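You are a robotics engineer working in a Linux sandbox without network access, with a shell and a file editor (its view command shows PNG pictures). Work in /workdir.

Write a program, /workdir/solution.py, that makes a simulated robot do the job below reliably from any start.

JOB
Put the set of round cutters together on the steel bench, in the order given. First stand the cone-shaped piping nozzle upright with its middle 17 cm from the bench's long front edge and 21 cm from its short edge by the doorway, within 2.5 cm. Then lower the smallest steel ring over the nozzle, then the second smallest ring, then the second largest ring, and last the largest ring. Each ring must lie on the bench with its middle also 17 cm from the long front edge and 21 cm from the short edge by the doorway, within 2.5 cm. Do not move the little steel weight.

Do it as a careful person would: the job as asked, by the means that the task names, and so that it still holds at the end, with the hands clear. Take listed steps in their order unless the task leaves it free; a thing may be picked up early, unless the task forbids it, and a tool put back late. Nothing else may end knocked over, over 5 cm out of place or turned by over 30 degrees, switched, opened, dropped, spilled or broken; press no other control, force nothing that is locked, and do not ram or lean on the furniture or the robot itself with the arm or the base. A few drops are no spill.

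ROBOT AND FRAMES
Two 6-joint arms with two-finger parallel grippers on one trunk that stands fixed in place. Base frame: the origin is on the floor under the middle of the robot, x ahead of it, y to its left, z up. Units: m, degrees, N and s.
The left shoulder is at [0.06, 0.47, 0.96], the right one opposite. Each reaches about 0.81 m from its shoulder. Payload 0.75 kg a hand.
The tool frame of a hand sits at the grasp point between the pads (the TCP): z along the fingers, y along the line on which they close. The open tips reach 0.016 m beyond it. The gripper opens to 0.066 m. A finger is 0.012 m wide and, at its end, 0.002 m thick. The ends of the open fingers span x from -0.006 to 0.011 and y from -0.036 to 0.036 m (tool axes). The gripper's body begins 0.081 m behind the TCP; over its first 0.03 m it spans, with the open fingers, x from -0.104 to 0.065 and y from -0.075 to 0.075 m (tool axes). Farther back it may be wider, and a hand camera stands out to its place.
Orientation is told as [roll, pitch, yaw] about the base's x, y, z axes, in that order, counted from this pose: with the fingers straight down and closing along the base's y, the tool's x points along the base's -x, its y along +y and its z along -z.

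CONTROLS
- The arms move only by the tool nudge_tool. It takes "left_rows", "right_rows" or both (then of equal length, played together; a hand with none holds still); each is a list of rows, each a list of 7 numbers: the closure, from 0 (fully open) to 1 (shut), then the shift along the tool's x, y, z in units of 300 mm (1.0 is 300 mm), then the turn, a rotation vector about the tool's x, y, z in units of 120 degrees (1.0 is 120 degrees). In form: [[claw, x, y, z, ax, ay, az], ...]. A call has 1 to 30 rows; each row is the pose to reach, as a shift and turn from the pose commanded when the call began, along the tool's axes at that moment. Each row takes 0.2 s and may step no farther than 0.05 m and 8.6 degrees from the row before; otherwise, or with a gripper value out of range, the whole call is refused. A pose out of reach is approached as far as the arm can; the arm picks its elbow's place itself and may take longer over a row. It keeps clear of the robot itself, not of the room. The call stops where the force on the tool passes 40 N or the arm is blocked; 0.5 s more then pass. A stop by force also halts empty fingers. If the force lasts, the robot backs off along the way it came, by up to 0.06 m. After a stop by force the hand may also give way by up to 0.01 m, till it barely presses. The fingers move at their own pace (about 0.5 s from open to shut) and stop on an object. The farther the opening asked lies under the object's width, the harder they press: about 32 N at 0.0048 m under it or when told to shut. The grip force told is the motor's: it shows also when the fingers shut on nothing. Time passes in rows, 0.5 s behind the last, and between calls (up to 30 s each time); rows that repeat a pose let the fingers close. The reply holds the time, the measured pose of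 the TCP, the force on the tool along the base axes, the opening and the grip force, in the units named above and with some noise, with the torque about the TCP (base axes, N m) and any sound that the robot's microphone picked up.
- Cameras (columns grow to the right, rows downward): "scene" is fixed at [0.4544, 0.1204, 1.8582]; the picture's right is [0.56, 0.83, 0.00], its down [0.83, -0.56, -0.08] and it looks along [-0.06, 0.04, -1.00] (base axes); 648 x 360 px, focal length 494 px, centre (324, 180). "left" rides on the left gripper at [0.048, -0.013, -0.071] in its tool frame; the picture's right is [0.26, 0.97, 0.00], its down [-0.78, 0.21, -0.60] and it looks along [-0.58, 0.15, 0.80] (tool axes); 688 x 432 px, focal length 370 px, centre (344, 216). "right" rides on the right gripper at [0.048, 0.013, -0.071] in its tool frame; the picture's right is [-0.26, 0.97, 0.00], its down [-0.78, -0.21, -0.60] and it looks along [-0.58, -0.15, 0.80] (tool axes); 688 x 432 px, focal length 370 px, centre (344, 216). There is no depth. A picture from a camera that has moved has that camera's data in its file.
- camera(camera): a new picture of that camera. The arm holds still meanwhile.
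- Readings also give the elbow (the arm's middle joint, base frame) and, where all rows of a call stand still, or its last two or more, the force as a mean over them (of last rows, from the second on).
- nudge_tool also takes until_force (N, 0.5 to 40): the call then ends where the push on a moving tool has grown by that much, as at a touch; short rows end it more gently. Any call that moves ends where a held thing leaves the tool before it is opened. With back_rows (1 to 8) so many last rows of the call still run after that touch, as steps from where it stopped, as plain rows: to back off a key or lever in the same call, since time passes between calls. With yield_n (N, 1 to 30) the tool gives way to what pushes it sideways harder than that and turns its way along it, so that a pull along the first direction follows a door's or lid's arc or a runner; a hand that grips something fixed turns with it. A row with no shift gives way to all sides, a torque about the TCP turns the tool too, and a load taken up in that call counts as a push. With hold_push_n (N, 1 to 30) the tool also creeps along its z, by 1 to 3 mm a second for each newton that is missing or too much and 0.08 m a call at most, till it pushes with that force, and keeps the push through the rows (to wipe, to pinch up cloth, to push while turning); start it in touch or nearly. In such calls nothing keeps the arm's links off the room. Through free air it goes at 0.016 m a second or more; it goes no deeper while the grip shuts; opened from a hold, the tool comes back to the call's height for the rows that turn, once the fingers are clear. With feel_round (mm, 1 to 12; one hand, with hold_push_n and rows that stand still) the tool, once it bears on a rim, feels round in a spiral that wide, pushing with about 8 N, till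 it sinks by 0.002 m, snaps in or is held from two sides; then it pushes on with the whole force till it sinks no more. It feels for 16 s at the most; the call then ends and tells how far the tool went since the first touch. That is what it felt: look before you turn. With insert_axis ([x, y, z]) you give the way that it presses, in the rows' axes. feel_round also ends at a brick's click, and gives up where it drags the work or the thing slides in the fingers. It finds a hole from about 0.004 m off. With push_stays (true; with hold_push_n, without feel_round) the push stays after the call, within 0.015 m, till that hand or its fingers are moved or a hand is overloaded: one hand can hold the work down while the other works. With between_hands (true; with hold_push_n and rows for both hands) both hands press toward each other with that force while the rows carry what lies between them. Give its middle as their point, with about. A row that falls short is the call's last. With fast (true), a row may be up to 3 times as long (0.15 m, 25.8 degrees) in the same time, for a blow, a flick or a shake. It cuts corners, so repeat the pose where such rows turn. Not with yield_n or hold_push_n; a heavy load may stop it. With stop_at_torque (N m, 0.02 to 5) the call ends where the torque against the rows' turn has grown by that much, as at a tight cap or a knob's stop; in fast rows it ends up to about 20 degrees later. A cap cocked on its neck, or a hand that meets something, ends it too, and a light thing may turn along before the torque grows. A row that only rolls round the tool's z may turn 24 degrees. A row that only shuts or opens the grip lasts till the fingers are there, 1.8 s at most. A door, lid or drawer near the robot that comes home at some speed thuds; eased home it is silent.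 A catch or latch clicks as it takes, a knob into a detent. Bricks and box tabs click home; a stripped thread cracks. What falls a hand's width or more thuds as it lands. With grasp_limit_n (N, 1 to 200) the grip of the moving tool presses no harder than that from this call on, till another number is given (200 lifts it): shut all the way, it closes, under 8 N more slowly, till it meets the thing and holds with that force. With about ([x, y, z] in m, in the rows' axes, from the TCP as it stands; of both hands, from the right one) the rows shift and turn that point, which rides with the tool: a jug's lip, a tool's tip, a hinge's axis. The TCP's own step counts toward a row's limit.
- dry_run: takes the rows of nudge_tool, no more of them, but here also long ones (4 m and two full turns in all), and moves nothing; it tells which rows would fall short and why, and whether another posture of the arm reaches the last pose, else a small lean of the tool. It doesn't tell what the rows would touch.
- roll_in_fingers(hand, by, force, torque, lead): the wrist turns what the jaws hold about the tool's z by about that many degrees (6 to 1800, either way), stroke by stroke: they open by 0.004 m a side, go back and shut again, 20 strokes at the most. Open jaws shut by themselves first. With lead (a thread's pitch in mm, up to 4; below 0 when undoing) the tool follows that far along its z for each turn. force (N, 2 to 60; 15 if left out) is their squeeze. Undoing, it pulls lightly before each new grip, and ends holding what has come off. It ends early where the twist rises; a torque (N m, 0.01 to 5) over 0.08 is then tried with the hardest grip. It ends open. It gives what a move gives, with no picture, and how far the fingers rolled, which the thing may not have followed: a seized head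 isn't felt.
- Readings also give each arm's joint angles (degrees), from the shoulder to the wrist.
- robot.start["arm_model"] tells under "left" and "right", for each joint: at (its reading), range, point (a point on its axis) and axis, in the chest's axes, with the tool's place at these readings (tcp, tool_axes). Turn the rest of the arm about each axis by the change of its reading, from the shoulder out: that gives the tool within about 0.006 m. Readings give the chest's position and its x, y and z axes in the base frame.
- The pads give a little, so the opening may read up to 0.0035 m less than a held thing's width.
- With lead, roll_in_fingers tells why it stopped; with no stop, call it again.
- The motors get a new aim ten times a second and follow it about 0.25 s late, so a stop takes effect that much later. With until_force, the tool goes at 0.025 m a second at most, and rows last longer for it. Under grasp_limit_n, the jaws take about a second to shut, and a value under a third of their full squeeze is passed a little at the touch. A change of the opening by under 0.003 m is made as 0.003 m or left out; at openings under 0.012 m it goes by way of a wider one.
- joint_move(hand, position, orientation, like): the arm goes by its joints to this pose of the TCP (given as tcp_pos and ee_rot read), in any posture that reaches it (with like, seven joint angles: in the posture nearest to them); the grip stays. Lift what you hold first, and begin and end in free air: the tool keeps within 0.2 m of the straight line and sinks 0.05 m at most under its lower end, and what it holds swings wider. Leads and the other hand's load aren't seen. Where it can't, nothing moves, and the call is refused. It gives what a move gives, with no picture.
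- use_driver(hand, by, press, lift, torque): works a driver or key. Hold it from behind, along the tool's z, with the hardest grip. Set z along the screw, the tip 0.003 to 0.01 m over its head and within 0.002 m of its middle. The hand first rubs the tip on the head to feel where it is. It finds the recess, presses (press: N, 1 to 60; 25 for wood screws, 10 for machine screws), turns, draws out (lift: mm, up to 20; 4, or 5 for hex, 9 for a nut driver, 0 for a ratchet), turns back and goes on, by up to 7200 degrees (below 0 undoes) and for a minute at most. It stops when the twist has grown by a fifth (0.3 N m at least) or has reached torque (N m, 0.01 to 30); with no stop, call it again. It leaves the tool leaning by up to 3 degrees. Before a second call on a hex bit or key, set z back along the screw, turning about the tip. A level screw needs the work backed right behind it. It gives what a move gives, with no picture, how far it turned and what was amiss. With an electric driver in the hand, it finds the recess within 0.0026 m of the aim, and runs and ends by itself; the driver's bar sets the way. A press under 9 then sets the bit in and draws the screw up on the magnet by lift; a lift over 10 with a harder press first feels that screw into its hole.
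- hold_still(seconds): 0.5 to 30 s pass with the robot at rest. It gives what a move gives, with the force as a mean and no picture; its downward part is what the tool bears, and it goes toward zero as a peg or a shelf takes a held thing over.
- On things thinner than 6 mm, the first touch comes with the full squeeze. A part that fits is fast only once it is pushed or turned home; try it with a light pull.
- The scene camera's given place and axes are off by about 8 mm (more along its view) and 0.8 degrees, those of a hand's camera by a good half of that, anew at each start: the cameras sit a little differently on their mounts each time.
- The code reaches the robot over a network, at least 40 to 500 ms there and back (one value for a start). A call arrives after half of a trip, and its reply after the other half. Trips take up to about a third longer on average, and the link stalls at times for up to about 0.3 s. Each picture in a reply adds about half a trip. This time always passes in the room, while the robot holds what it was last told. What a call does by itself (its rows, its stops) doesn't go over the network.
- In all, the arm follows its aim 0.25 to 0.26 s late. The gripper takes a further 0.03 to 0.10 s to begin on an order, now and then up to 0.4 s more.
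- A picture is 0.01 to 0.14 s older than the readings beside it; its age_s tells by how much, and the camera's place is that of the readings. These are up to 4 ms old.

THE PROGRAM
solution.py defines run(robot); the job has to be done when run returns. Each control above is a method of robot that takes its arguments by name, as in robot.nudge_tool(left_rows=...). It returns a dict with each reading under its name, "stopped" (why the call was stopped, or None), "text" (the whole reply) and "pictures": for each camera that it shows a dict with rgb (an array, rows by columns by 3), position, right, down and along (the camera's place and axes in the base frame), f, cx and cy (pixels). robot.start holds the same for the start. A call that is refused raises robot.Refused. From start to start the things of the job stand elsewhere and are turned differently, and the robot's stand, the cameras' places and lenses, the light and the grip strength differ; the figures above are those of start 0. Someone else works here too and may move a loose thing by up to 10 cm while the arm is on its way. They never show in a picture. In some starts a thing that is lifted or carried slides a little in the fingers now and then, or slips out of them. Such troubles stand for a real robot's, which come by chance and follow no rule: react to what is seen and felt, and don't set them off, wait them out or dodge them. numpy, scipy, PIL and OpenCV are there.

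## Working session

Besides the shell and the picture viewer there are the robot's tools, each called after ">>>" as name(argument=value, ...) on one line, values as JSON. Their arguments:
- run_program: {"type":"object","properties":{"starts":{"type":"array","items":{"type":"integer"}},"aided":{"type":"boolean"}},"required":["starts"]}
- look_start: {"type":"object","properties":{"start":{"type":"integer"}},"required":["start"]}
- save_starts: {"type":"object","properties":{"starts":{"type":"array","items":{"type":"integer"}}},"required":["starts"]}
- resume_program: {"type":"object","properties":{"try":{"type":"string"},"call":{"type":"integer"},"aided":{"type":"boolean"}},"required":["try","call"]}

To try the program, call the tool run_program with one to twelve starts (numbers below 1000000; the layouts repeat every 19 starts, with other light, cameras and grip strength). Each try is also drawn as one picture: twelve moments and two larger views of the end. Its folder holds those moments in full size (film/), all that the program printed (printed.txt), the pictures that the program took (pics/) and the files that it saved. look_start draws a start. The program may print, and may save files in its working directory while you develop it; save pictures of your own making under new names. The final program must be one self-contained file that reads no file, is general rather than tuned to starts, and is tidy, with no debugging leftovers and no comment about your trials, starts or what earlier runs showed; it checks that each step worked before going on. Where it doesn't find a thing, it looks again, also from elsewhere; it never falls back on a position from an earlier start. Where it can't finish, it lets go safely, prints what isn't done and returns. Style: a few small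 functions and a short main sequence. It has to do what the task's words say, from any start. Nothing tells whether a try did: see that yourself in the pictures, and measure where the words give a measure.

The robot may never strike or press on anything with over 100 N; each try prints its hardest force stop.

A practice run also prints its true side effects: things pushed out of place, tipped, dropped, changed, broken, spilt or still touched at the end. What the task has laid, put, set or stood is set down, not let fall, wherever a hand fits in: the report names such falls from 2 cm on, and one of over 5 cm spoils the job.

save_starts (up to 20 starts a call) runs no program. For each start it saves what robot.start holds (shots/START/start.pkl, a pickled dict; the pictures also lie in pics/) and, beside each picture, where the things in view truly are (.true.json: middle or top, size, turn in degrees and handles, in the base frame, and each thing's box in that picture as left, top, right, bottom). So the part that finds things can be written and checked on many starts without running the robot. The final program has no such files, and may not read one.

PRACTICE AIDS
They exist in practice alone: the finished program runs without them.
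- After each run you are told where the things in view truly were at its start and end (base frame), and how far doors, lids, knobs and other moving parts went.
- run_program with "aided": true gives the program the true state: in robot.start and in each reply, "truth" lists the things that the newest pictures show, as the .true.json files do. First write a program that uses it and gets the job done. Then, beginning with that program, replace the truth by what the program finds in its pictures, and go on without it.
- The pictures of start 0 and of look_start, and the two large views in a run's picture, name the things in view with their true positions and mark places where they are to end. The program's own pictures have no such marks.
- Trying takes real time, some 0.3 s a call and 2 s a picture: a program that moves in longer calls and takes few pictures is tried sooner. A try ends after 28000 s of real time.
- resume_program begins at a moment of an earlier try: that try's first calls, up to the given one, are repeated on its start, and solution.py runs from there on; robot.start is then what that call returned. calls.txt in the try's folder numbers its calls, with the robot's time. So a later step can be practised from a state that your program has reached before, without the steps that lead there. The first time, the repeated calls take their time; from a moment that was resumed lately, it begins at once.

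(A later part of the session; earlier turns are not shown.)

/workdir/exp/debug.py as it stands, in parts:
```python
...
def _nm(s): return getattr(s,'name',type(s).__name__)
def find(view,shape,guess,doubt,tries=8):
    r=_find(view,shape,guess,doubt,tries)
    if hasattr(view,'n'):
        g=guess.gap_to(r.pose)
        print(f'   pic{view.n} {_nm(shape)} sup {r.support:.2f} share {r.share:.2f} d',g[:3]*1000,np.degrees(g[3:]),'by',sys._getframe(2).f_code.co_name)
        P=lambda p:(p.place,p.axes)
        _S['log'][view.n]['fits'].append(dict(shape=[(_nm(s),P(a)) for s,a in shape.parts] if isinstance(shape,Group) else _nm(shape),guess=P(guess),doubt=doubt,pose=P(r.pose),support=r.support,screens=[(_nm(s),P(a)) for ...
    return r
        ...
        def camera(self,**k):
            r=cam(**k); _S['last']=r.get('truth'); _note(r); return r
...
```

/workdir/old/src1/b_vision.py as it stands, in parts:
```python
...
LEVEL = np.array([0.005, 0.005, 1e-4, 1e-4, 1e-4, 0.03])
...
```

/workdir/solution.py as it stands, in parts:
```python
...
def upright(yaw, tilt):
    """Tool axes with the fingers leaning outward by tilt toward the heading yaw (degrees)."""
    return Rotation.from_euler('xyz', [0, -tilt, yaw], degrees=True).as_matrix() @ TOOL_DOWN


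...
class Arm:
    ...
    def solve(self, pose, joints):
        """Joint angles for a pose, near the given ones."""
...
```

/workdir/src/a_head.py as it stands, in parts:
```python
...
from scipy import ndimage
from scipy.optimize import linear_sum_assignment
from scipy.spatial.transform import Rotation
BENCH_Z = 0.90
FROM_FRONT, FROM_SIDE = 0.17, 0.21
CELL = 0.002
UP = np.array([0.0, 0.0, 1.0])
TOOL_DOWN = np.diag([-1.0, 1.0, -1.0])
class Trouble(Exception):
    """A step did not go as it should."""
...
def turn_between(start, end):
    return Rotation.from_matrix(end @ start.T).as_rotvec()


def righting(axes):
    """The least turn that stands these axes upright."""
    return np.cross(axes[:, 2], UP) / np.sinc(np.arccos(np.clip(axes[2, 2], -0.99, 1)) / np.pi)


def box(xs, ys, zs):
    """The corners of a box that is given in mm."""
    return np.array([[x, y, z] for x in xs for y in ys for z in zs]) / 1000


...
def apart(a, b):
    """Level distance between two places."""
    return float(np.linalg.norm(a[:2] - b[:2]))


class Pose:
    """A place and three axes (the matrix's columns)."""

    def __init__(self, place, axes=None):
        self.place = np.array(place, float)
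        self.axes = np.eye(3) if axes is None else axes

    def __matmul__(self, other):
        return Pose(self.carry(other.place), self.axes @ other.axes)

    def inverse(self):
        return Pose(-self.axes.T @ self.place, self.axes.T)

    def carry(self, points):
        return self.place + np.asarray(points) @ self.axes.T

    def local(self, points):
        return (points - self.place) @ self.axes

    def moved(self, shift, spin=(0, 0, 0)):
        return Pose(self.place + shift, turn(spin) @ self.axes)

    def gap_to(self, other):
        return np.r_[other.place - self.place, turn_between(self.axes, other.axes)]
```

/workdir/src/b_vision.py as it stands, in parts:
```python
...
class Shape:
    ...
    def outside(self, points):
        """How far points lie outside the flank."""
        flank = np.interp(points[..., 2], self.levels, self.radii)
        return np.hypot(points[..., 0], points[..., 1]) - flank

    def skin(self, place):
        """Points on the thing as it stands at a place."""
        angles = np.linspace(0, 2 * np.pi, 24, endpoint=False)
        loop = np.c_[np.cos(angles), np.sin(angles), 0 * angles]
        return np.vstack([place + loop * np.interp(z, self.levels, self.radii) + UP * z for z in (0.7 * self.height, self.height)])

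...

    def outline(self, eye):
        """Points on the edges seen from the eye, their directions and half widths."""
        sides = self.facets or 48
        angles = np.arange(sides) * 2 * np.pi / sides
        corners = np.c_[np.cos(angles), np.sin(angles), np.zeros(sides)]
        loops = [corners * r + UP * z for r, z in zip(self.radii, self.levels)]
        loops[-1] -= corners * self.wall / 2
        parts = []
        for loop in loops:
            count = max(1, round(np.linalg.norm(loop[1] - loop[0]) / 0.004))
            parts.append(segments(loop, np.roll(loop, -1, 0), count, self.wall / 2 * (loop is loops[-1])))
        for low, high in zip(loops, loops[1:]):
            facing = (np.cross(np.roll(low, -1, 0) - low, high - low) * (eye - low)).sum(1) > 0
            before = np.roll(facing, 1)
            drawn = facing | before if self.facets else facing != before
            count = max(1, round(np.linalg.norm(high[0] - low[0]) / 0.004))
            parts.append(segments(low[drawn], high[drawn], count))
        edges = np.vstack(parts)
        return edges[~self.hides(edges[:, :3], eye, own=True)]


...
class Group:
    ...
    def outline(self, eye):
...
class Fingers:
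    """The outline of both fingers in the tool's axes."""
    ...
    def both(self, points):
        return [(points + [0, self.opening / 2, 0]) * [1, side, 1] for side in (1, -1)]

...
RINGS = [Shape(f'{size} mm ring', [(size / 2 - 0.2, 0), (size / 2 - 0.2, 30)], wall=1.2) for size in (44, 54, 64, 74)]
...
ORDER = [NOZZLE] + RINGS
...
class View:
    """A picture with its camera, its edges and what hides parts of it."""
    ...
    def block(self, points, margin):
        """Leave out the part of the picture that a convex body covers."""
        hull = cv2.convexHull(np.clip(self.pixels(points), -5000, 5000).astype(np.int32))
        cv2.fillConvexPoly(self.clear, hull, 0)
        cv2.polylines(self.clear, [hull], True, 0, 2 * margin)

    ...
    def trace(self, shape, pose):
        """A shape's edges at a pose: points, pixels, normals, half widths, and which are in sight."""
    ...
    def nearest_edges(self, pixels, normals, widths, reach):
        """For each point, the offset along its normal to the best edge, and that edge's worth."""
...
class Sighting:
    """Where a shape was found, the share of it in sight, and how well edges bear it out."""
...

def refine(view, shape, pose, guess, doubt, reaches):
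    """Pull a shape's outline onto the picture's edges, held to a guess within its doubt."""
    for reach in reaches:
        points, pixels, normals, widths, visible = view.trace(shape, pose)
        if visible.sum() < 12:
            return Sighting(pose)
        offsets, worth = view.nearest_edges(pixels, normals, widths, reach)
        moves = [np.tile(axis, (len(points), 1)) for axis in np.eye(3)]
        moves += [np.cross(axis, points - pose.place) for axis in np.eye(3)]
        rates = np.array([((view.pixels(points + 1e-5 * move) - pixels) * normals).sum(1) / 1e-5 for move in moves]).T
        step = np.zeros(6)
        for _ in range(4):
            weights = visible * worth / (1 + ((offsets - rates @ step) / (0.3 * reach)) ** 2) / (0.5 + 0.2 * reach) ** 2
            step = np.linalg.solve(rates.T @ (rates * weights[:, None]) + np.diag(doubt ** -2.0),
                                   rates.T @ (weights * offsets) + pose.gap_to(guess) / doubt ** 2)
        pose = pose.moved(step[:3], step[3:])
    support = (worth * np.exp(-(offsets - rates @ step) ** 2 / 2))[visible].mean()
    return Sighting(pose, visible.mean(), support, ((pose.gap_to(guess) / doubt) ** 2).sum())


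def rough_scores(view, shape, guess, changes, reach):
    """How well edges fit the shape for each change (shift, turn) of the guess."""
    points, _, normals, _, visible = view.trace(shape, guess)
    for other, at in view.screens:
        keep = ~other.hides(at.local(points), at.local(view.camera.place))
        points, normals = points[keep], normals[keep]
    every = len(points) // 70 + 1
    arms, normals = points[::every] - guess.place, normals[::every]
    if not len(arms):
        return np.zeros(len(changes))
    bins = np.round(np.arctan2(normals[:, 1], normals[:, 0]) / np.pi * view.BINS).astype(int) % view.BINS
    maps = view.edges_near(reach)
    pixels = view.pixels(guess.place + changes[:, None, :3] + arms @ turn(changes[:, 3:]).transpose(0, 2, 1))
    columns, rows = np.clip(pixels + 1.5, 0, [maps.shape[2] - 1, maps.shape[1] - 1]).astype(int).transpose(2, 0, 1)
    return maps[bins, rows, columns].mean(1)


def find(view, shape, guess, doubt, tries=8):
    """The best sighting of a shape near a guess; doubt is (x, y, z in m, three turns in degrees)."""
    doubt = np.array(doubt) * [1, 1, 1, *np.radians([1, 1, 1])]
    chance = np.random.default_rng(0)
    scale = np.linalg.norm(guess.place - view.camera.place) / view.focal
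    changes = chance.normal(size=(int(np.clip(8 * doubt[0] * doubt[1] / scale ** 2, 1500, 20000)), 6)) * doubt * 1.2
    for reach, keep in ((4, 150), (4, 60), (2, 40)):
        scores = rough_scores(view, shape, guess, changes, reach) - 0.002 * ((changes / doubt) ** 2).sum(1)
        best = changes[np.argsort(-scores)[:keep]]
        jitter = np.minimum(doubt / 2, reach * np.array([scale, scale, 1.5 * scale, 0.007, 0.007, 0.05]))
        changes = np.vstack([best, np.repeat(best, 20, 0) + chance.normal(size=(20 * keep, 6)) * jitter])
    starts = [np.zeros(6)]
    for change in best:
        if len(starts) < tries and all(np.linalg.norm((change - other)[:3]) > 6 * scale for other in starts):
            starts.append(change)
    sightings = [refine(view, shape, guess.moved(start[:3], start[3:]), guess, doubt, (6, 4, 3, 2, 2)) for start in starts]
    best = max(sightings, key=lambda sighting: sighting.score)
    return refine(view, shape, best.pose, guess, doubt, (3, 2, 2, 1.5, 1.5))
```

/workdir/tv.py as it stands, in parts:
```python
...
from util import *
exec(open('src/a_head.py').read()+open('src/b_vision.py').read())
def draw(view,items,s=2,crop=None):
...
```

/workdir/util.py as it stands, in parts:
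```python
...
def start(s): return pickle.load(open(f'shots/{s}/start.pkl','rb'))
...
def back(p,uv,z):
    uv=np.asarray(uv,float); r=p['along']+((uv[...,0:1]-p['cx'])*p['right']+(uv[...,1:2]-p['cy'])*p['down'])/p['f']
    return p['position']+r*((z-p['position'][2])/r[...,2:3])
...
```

View /workdir/pics/a.png

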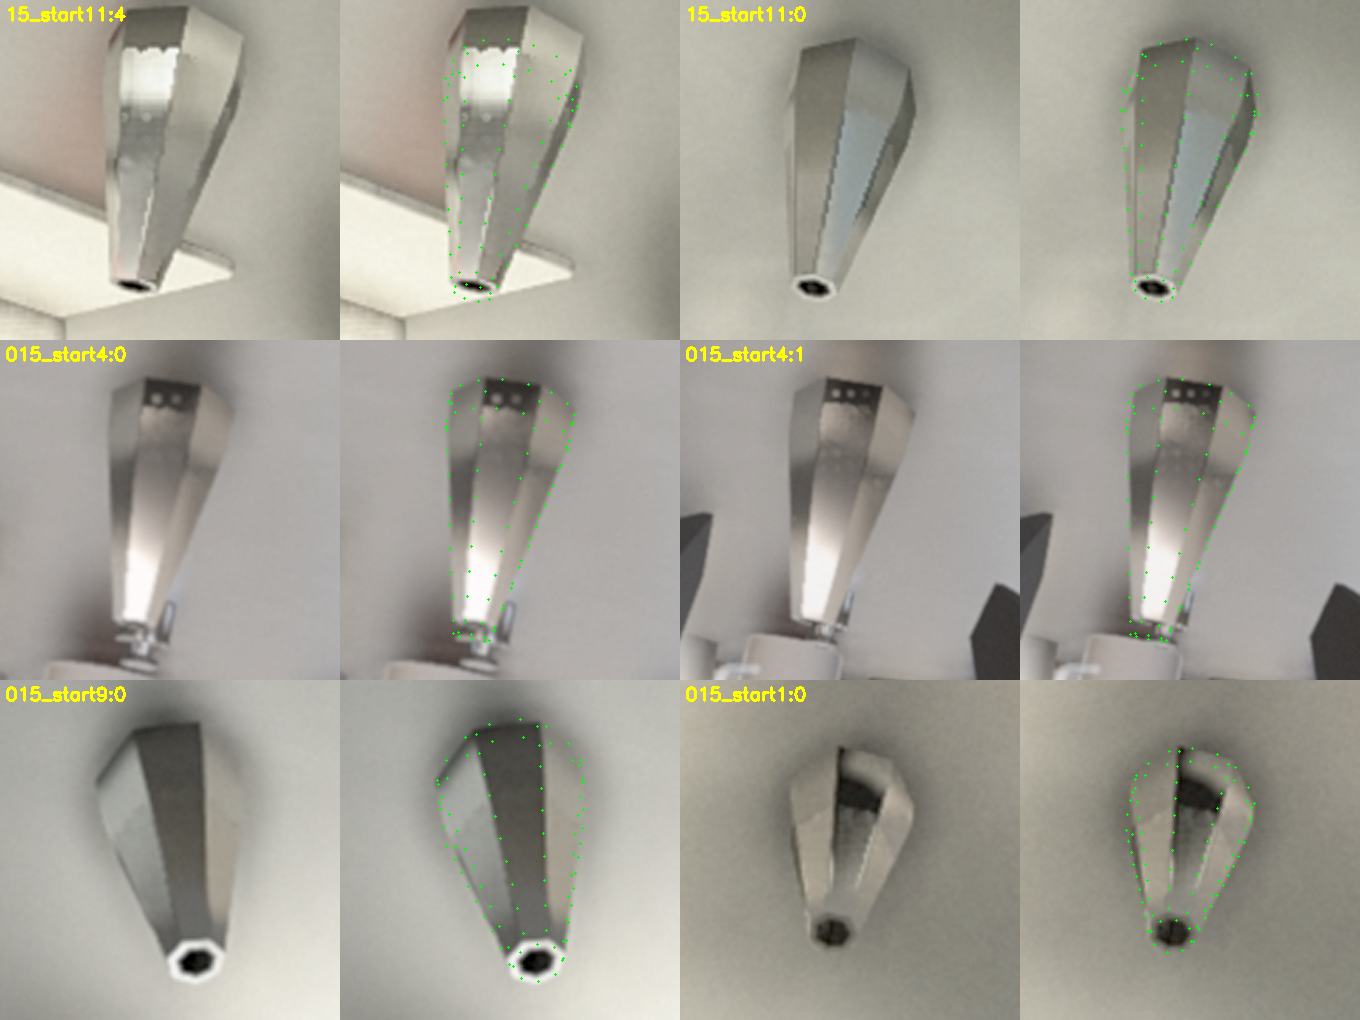

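```bash
cd /workdir && mkdir -p old/src2 && cp src/* exp/debug.py old/src2/ && python - <<'E'
import re
p='src/a_head.py'; s=open(p).read()
s=s.replace('''def righting(axes):
    """The least turn that stands these axes upright."""
    return np.cross(axes[:, 2], UP) / np.sinc(np.arccos(np.clip(axes[2, 2], -0.99, 1)) / np.pi)
''','''def euler(order, *degrees):
    return Rotation.from_euler(order, degrees, degrees=True).as_matrix()


def lean(axes):
    """Degrees by which these axes are off upright."""
    return np.degrees(np.arccos(np.clip(axes[2, 2], -0.99, 1)))


def righting(axes):
    """The least turn that stands these axes upright."""
    return np.cross(axes[:, 2], UP) / np.sinc(lean(axes) / 180)


def bearing(vector):
    return np.degrees(np.arctan2(vector[1], vector[0]))
''')
s=s.replace('''class Pose:''','''def off_path(place, start, end):
    """Level distance of a place from the straight way between two others."""
    way = (end - start)[:2]
    return apart(place, start + (end - start) * np.clip((place - start)[:2] @ way / (way @ way + 1e-9), 0, 1))


class Pose:''')
open(p,'w').write(s)

p='src/b_vision.py'; s=open(p).read()
a=s.index('    def skin(self'); b=s.index('    def outline(self, eye):\n        """Points on the edges')
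s=s[:a]+'''    def skin(self, pose):
        """Points on the thing as it lies at a pose."""
        angles = np.linspace(0, 2 * np.pi, 24, endpoint=False)
        loop = np.c_[np.cos(angles), np.sin(angles), 0 * angles]
        return pose.carry(np.vstack([loop * np.interp(z, self.levels, self.radii) + UP * z
                                     for z in (0, 0.7 * self.height, self.height)]))

    def middle(self, pose):
        return pose.carry(UP * self.height / 2)

    def resting(self, place, leaning, heading):
        """The pose in which it touches the bench with its middle over a place, its top leaning toward a heading."""
        pose = Pose(np.zeros(3), euler('ZYZ', heading, leaning, 22.5))
        return pose.moved(place - np.r_[self.middle(pose)[:2], self.skin(pose)[:, 2].min()])

    def hides(self, points, eye, own=False):
        """Which points the wall hides from the eye."""
        rays = eye - points
        first, last = np.sort(([[0], [self.height]] - points[:, 2]) / (rays[:, 2] + 1e-12), axis=0).clip(0, 1)
        nearest = np.clip(-(points * rays)[:, :2].sum(1) / (rays[:, :2] ** 2).sum(1), first, last)
        gaps = self.outside(points + np.array([first, nearest, last])[..., None] * rays)
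        enters, passes = (-0.1 * self.radii[-1] - 0.001, 0) if own else (0.001, -0.0025)
        through = (gaps[2] < passes) & (own | (gaps[0] < passes))
        return (gaps.min(0) < enters) & ~through & (last - first > 0.007)

'''+s[b:]
s=s.replace("        for loop in loops:\n","        for loop in (loops[0], loops[-1]):\n")
a=s.index('def refine(')
s=s[:a]+'''def refine(view, shape, pose, guess, spread, reaches):
    """Pull a shape's outline onto the picture's edges, held to a guess within its spread."""
    firmness = np.linalg.inv(spread @ spread.T)
    for reach in reaches:
        points, pixels, normals, widths, visible = view.trace(shape, pose)
        if visible.sum() < 12:
            return Sighting(pose)
        offsets, worth = view.nearest_edges(pixels, normals, widths, reach)
        moves = [np.tile(axis, (len(points), 1)) for axis in np.eye(3)]
        moves += [np.cross(axis, points - pose.place) for axis in np.eye(3)]
        rates = np.array([((view.pixels(points + 1e-5 * move) - pixels) * normals).sum(1) / 1e-5 for move in moves]).T
        step = np.zeros(6)
        for _ in range(4):
            weights = visible * worth / (1 + ((offsets - rates @ step) / (0.3 * reach)) ** 2) / (0.5 + 0.2 * reach) ** 2
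            step = np.linalg.solve(rates.T @ (rates * weights[:, None]) + firmness,
                                   rates.T @ (weights * offsets) + firmness @ pose.gap_to(guess))
        pose = pose.moved(step[:3], step[3:])
    support = (worth * np.exp(-(offsets - rates @ step) ** 2 / 2))[visible].mean()
    return Sighting(pose, visible.mean(), support, pose.gap_to(guess) @ firmness @ pose.gap_to(guess))


'''+s[s.index('def rough_scores('):s.index('def find(')]+'''def find(view, shape, guess, doubt, tries=8):
    """The best sighting of a shape near a guess; doubt is in m level and upward, and in degrees of lean and spin."""
    level, upward, leaning, spin = doubt
    spread = block_diag(np.diag([level, level, upward]), guess.axes * np.radians([leaning, leaning, spin]))
    scale = np.linalg.norm(guess.place - view.camera.place) / view.focal
    chance = np.random.default_rng(0)
    draws = 1.2 * chance.normal(size=(int(np.clip(8 * (level / scale) ** 2, 1500, 30000)), 6))
    for reach, keep in ((4, 150), (4, 60), (2, 40)):
        scores = rough_scores(view, shape, guess, draws @ spread.T, reach) - 0.002 * (draws ** 2).sum(1)
        best = draws[np.argsort(-scores)[:keep]]
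        jitter = reach * np.array([scale, scale, 1.5 * scale, 0.007, 0.007, 0.05]) / np.linalg.norm(spread, axis=0)
        draws = np.vstack([best, np.repeat(best, 20, 0) + chance.normal(size=(20 * keep, 6)) * np.minimum(jitter, 0.5)])
    starts = [np.zeros(6)]
    for change in best @ spread.T:
        if len(starts) < tries and all(np.linalg.norm((change - other)[:3]) > 6 * scale for other in starts):
            starts.append(change)
    sightings = [refine(view, shape, guess.moved(start[:3], start[3:]), guess, spread, (6, 4, 3, 2, 2)) for start in starts]
    best = max(sightings, key=lambda sighting: sighting.score)
    return refine(view, shape, best.pose, guess, spread, (3, 2, 2, 1.5, 1.5))
'''
open(p,'w').write(s)
p='src/a_head.py'; s=open(p).read()
s=s.replace("from scipy.optimize","from scipy.linalg import block_diag\nfrom scipy.optimize"); open(p,'w').write(s)
E
cat > src/c_arm.py <<'E'


# ---------------------------------------------------------------- the arms

def hand_axes(yaw, tilt):
    """Tool axes with the fingers leaning by tilt toward the heading yaw; a tilt below 0 turns the camera's side up."""
    return euler('xyz', 0, -tilt, yaw) @ TOOL_DOWN


def between(start, end, pace):
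    """Poses from start to end, at most pace and a few degrees apart."""
    gap = start.gap_to(end)
    count = int(np.ceil(max(np.linalg.norm(gap[:3]) / pace, np.linalg.norm(gap[3:]) / (2.8 * pace), 1e-6)))
    return [start.moved(gap[:3] * share, gap[3:] * share) for share in np.arange(1, count + 1) / count]


def aloft(pose):
    """The pose drawn back along the fingers till it is above all that stands on the bench."""
    return pose @ Pose([0, 0, max(0, BENCH_Z + 0.125 - pose.place[2]) / min(pose.axes[2, 2], -0.3)])


class Arm:
    """One arm: its model, its readings, and moves that allow for its soft joints."""
    UPPER, FORE, HAND, SPAN = 0.306, 0.300, 0.200, 0.066
    BODY = [box((-22, 22), (-76, 76), (-96, -72)), box((40, 62), (-26, 26), (-92, -71)),
            box((-112, -20), (-24, 24), (-135, -86)), box((-35, 40), (-40, 40), (-200, -96))]
    # Degrees that a joint rests beyond its command after rising and after falling: at no reach, and more per metre.
    RISEN = np.array([[-0.1, -0.3, 0.0, -0.12, -0.1, -0.1], [0, 1.4, 0, 0, 0, 0]])
    FALLEN = np.array([[0.1, 0.15, 0.55, 0.12, 0.25, 0.1], [0, 4.5, 0, 0, 0, 0]])

    def __init__(self, robot, side):
        self.robot, self.side, self.reading = robot, side, robot.start
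        chest = Pose(robot.start['chest position'], np.array(robot.start['chest axes']).T)
        self.shoulder = chest.carry(robot.start['arm_model'][side]['point'][1])
        self.claw, self.aim, self.adrift = 0.0, self.told, True
        # What the pictures tell of the readings' errors: the hand's twist, the camera's seat, the offset from the scene picture.
        self.twist, self.seat, self.offset = np.zeros(3), Pose(np.zeros(3)), np.zeros(3)

    def read(self, name):
        return np.array(self.reading[f'{self.side}_{name}'], float)

    @property
    def opening(self):
        return float(self.read('opening'))

    @property
    def told(self):
        """The tool's pose as the motors tell it."""
        return Pose(self.read('tcp_pos'), euler('xyz', *self.read('ee_rot')) @ TOOL_DOWN)

    @property
    def tool(self):
        return self.twisted(self.told, 1)

    def heading(self, place):
        return bearing(place - self.shoulder)

    def twisted(self, pose, sense):
        return pose.moved(0, sense * euler('z', self.heading(pose.place)).reshape(3, 3) @ self.twist)

    def posture(self, pose):
        """The six joint angles for a pose, or for the nearest one that the arm stretches to."""
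        wrist = pose.place - self.HAND * pose.axes[:, 2] - self.shoulder
        far = np.linalg.norm(wrist)
        rise, raised, bent = np.degrees(np.arccos(np.clip(
            [wrist[2] / far, (far ** 2 + self.UPPER ** 2 - self.FORE ** 2) / (2 * far * self.UPPER),
             (far ** 2 - self.UPPER ** 2 - self.FORE ** 2) / (2 * self.UPPER * self.FORE)], -1, 1)))
        hand = euler('ZY', bearing(wrist), rise - raised + bent).T @ pose.axes
        return np.array([bearing(wrist), rise - raised, bent, bearing(hand[:, 2]), lean(hand), bearing(hand[2] * [-1, 1, 1])])

    def chain(self, joints):
        """The places of the elbow and the wrist, and the tool's pose, at these joint angles."""
        forearm = euler('ZY', joints[0], joints[1] + joints[2])
        elbow = self.shoulder + self.UPPER * euler('ZY', *joints[:2])[:, 2]
        wrist = elbow + self.FORE * forearm[:, 2]
        return elbow, wrist, Pose(wrist, forearm @ euler('ZYZ', *joints[3:])) @ Pose(self.HAND * UP)

    def ease(self, pose):
        """How far within the joints' ranges a pose lies; below 0 it is out of reach."""
        _, _, elbow, forearm, wrist, roll = self.posture(pose)
        return min((elbow - 16) / 32, (140 - elbow) / 10, (90 - abs(forearm)) / 30,
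                   (120 - wrist) / 15, (wrist - 15) / 15, (168 - abs(roll)) / 6)

    def send(self, aims):
        """Command a row for each pose."""
        rows = [[self.claw, *(self.aim.local(aim.place) / 0.3).tolist(),
                 *(np.degrees(turn_between(self.aim.axes, aim.axes) @ self.aim.axes) / 120).tolist()] for aim in aims]
        self.reading = self.robot.nudge_tool(**{f'{self.side}_rows': rows})
        self.aim = aims[-1]
        if self.reading['stopped']:
            self.aim, self.adrift = self.told, True
            raise Trouble(f'the {self.side} arm {self.reading["stopped"]}')

    def move(self, *poses, pace=0.025):
        """Go straight from pose to pose, leading each joint by what friction holds it back."""
        here, joints, aims = self.told, self.posture(self.told), [self.aim]
        lag = joints - self.posture(self.aim)
        for pose in poses:
            for here in between(here, self.twisted(pose, -1), pace):
                wanted, reach = self.posture(here), np.array([1, apart(here.place, self.shoulder)])
                if np.abs(wanted - joints).max() > 90:
                    raise Trouble(f'the {self.side} wrist does not turn that far')
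                risen, fallen = reach @ self.RISEN, reach @ self.FALLEN
                driven = np.abs(wanted - joints) > [0.04, 0.12, 0.06, 0.06, 0.06, 0.1]
                lag[driven] = np.where(wanted > joints, lag.clip(risen - 0.7, risen), lag.clip(fallen, fallen + 0.7))[driven]
                joints[driven] = wanted[driven]
                aims += between(aims[-1], self.chain(joints - lag)[2], 0.048)
            aims += aims[-1:] * 2
        for first in range(1, len(aims), 30):
            self.send(aims[first:first + 30])

    def settle(self, pose, within=0.0015, pace=0.015):
        """Go to a pose and correct till the tool is there."""
        for _ in range(4):
            self.move(pose, pace=pace)
            miss = np.linalg.norm((pose.place - self.tool.place) * [1, 1, 0.6])
            if miss < within:
                return
        if miss > 0.005:
            raise Trouble(f'something is in the way of the {self.side} hand')

    def turning(self, start, end):
        """Poses that lead to the end without the wrist taking a short cut through its stop."""
        first, last = self.posture(start), self.posture(end)
        count = int(abs(last[5] - first[5]) / 100) + 1
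        return [self.chain(first + (last - first) * k / count)[2] for k in range(1, count)] + [end]

    def travel(self, pose):
        """Go to a pose, passing high over the bench."""
        self.move(aloft(self.tool), *self.turning(aloft(self.tool), aloft(pose)), pose, pace=0.04)

    def park(self):
        """Go to the side of the robot, clear of the bench and of the scene camera's view."""
        place = self.shoulder * [1, 0.96, 1] + [0.18, 0, 0.13]
        pose = Pose(place, hand_axes(self.heading(place), 0))
        if np.linalg.norm(self.tool.place - place) > 0.04 and self.reading is not self.robot.start:
            self.travel(pose)
        if self.adrift:
            self.reading = self.robot.joint_move(hand=self.side, position=place.tolist(), orientation=[0, 0, self.heading(place)],
                                                 like=list(self.robot.start[f'{self.side}_joint angles']))
            self.adrift = bool(self.reading['stopped'])
            self.aim = self.told if self.adrift else pose

    def grip(self, opening):
        """Open or shut the fingers on the spot."""
        self.claw = float(np.clip(1 - opening / self.SPAN, 0, 1))
        self.send([self.aim] * 4)

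    def links(self):
        """Convex bodies that cover the arm."""
        elbow, wrist, _ = self.chain(self.posture(self.told))
        cube = box((-45, 45), (-45, 45), (-45, 45))
        limbs = [np.vstack([cube + elbow, cube + end]) for end in (self.shoulder, wrist)]
        return limbs + [self.tool.carry(part) for part in self.BODY + Fingers(self.opening).both(Fingers.SOLID)]

    def calibrate(self, picture):
        """Find how the hand's camera sits, from the open fingers in its picture."""
        seen = find(View(picture), Fingers(self.SPAN), self.told, (0.004, 0.005, 0.01, 0.01))
        self.seat = seen.pose.inverse() @ self.told

    def look(self):
        """A new picture from the hand, with the fingers left out."""
        view = View(self.robot.camera(camera=self.side)['pictures'][self.side], self.tool @ self.seat @ self.told.inverse())
        for finger in Fingers(self.opening).both(Fingers.SOLID):
            view.block(self.tool.carry(finger), 4)
        return view

    def level_by(self, pose):
        """Correct the hand's twist by a thing that stands level; tells that thing's corrected pose."""
        in_hand = self.tool.inverse() @ pose
        twist = self.twist + righting(pose.axes) @ euler('z', self.heading(self.tool.place)).reshape(3, 3)
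        if np.linalg.norm(twist) < np.radians(LEVEL):
            self.twist = twist
        return self.tool @ in_hand
E
sed -i 's/^CELL = 0.002$/CELL = 0.002\nLEVEL = 10  # degrees of lean up to which a thing seems to stand level/' src/a_head.py
sed -i "s/euler('z', self.heading(pose.place)).reshape(3, 3) @ self.twist/turn(UP * np.radians(self.heading(pose.place))) @ self.twist/; s/euler('z', self.heading(self.tool.place)).reshape(3, 3)/turn(UP * np.radians(self.heading(self.tool.place)))/" src/c_arm.py
cat > tvis.py <<'E'
import glob
from util import *
exec(''.join(open(f).read() for f in sorted(glob.glob('src/[a-c]_*.py'))))
class Rb: pass
rb=Rb(); rb.start=start(0); np.set_printoptions(precision=1,suppress=True,linewidth=200)
for h in('left','right'):
    arm=Arm(rb,h); q=arm.posture(arm.told); print(q,rb.start[h+'_joint angles'],arm.told.gap_to(arm.chain(q)[2])*1000)
q=np.array([20,30,50,25,70,-150.]); print(arm.posture(arm.chain(q)[2]))
def hold_of(shape,tilt,side):
    axes=hand_axes(0,tilt)
    if side: return Pose([0,side*(shape.radius-shape.wall/2),shape.height-.008]-axes@[.004,0,.016],axes).inverse()
    return Pose(.02*UP-axes@[.004,0,.010],axes).inverse()
arm=Arm(rb,'left'); pic=rb.start['pictures']['left']
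for k,side in((0,0),(1,0),(2,1),(2,-1),(3,1),(3,-1)):
    ring,inner=RINGS[k],ORDER[k]; v=View(pic)
    for f in Fingers(2*ring.radius-.003 if not side else .002).both(Fingers.SOLID): v.block(arm.tool.carry(f),4)
    out=f'{ring.name[:2]} {side:2d} '
    for tilt in range(-35,21,5):
        held=arm.tool@hold_of(ring,tilt,side); v.screens=[]; a=v.trace(ring,held)[4].mean(); v.screens=[(ring,held)]
        r=[]
        for z in(.054,.036,.02):
            nest=held@Pose([0,0,-z]); pts,_,_,_,vis=v.trace(inner,nest); top=nest.local(pts)[:,2]>inner.height-1e-4; r.append(vis[top].mean())
        out+=' |%d: %d %d,%d,%d'%(tilt,a*10,*(np.array(r)*10))
    print(out)
E
python tvis.py
```

```text
[-37.2   6.1  66.    0.1 108.3 -37.1] [37.1, -5.2, 0.0, 77.2, 0.0, 108.4, 37.0] [ 0. -0.  0.  0.  0.  0.]
[ 62.3  44.5  23.2  -0.1 113.   62.1] [62.2, 33.4, 0.0, 34.2, 0.0, 113.1, 62.1] [ 0.  0. -0.  0. -0.  0.]
[  20.   30.   50.   25.   70. -150.]
44  0  |-35: 8 10,10,10 |-30: 8 10,10,10 |-25: 8 10,10,10 |-20: 8 10,10,10 |-15: 8 10,10,10 |-10: 7 10,10,10 |-5: 7 10,10,10 |0: 7 10,10,10 |5: 7 3,10,10 |10: 7 0,10,10 |15: 7 0,5,10 |20: 7 0,0,10
54  0  |-35: 8 10,10,10 |-30: 8 10,10,10 |-25: 8 10,10,10 |-20: 8 10,10,10 |-15: 8 10,10,10 |-10: 8 7,8,10 |-5: 8 6,7,8 |0: 8 5,6,7 |5: 8 4,5,6 |10: 8 5,4,5 |15: 8 5,3,5 |20: 7 2,3,4
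64  1  |-35: 4 3,4,4 |-30: 4 4,4,4 |-25: 4 4,4,4 |-20: 4 5,5,5 |-15: 4 5,5,5 |-10: 4 6,5,5 |-5: 4 4,4,5 |0: 4 3,3,3 |5: 4 3,2,2 |10: 4 4,2,2 |15: 4 3,2,2 |20: 4 3,3,1
64 -1  |-35: 4 3,3,4 |-30: 4 3,3,4 |-25: 4 3,3,4 |-20: 4 2,3,3 |-15: 4 2,3,3 |-10: 4 2,2,2 |-5: 4 2,2,2 |0: 5 2,2,2 |5: 5 3,2,1 |10: 5 5,1,1 |15: 5 5,1,1 |20: 5 4,1,1
74  1  |-35: 5 4,4,5 |-30: 4 4,4,5 |-25: 4 5,5,5 |-20: 4 5,5,4 |-15: 3 5,4,4 |-10: 3 5,3,3 |-5: 3 3,2,3 |0: 3 3,2,2 |5: 3 3,2,2 |10: 3 3,2,2 |15: 3 4,2,2 |20: 3 3,2,1
74 -1  |-35: 4 3,3,4 |-30: 4 3,3,4 |-25: 4 3,3,4 |-20: 4 3,3,4 |-15: 5 2,3,3 |-10: 4 2,2,3 |-5: 4 2,2,2 |0: 5 2,2,2 |5: 5 3,2,2 |10: 5 4,2,2 |15: 5 5,1,1 |20: 5 4,2,1
```

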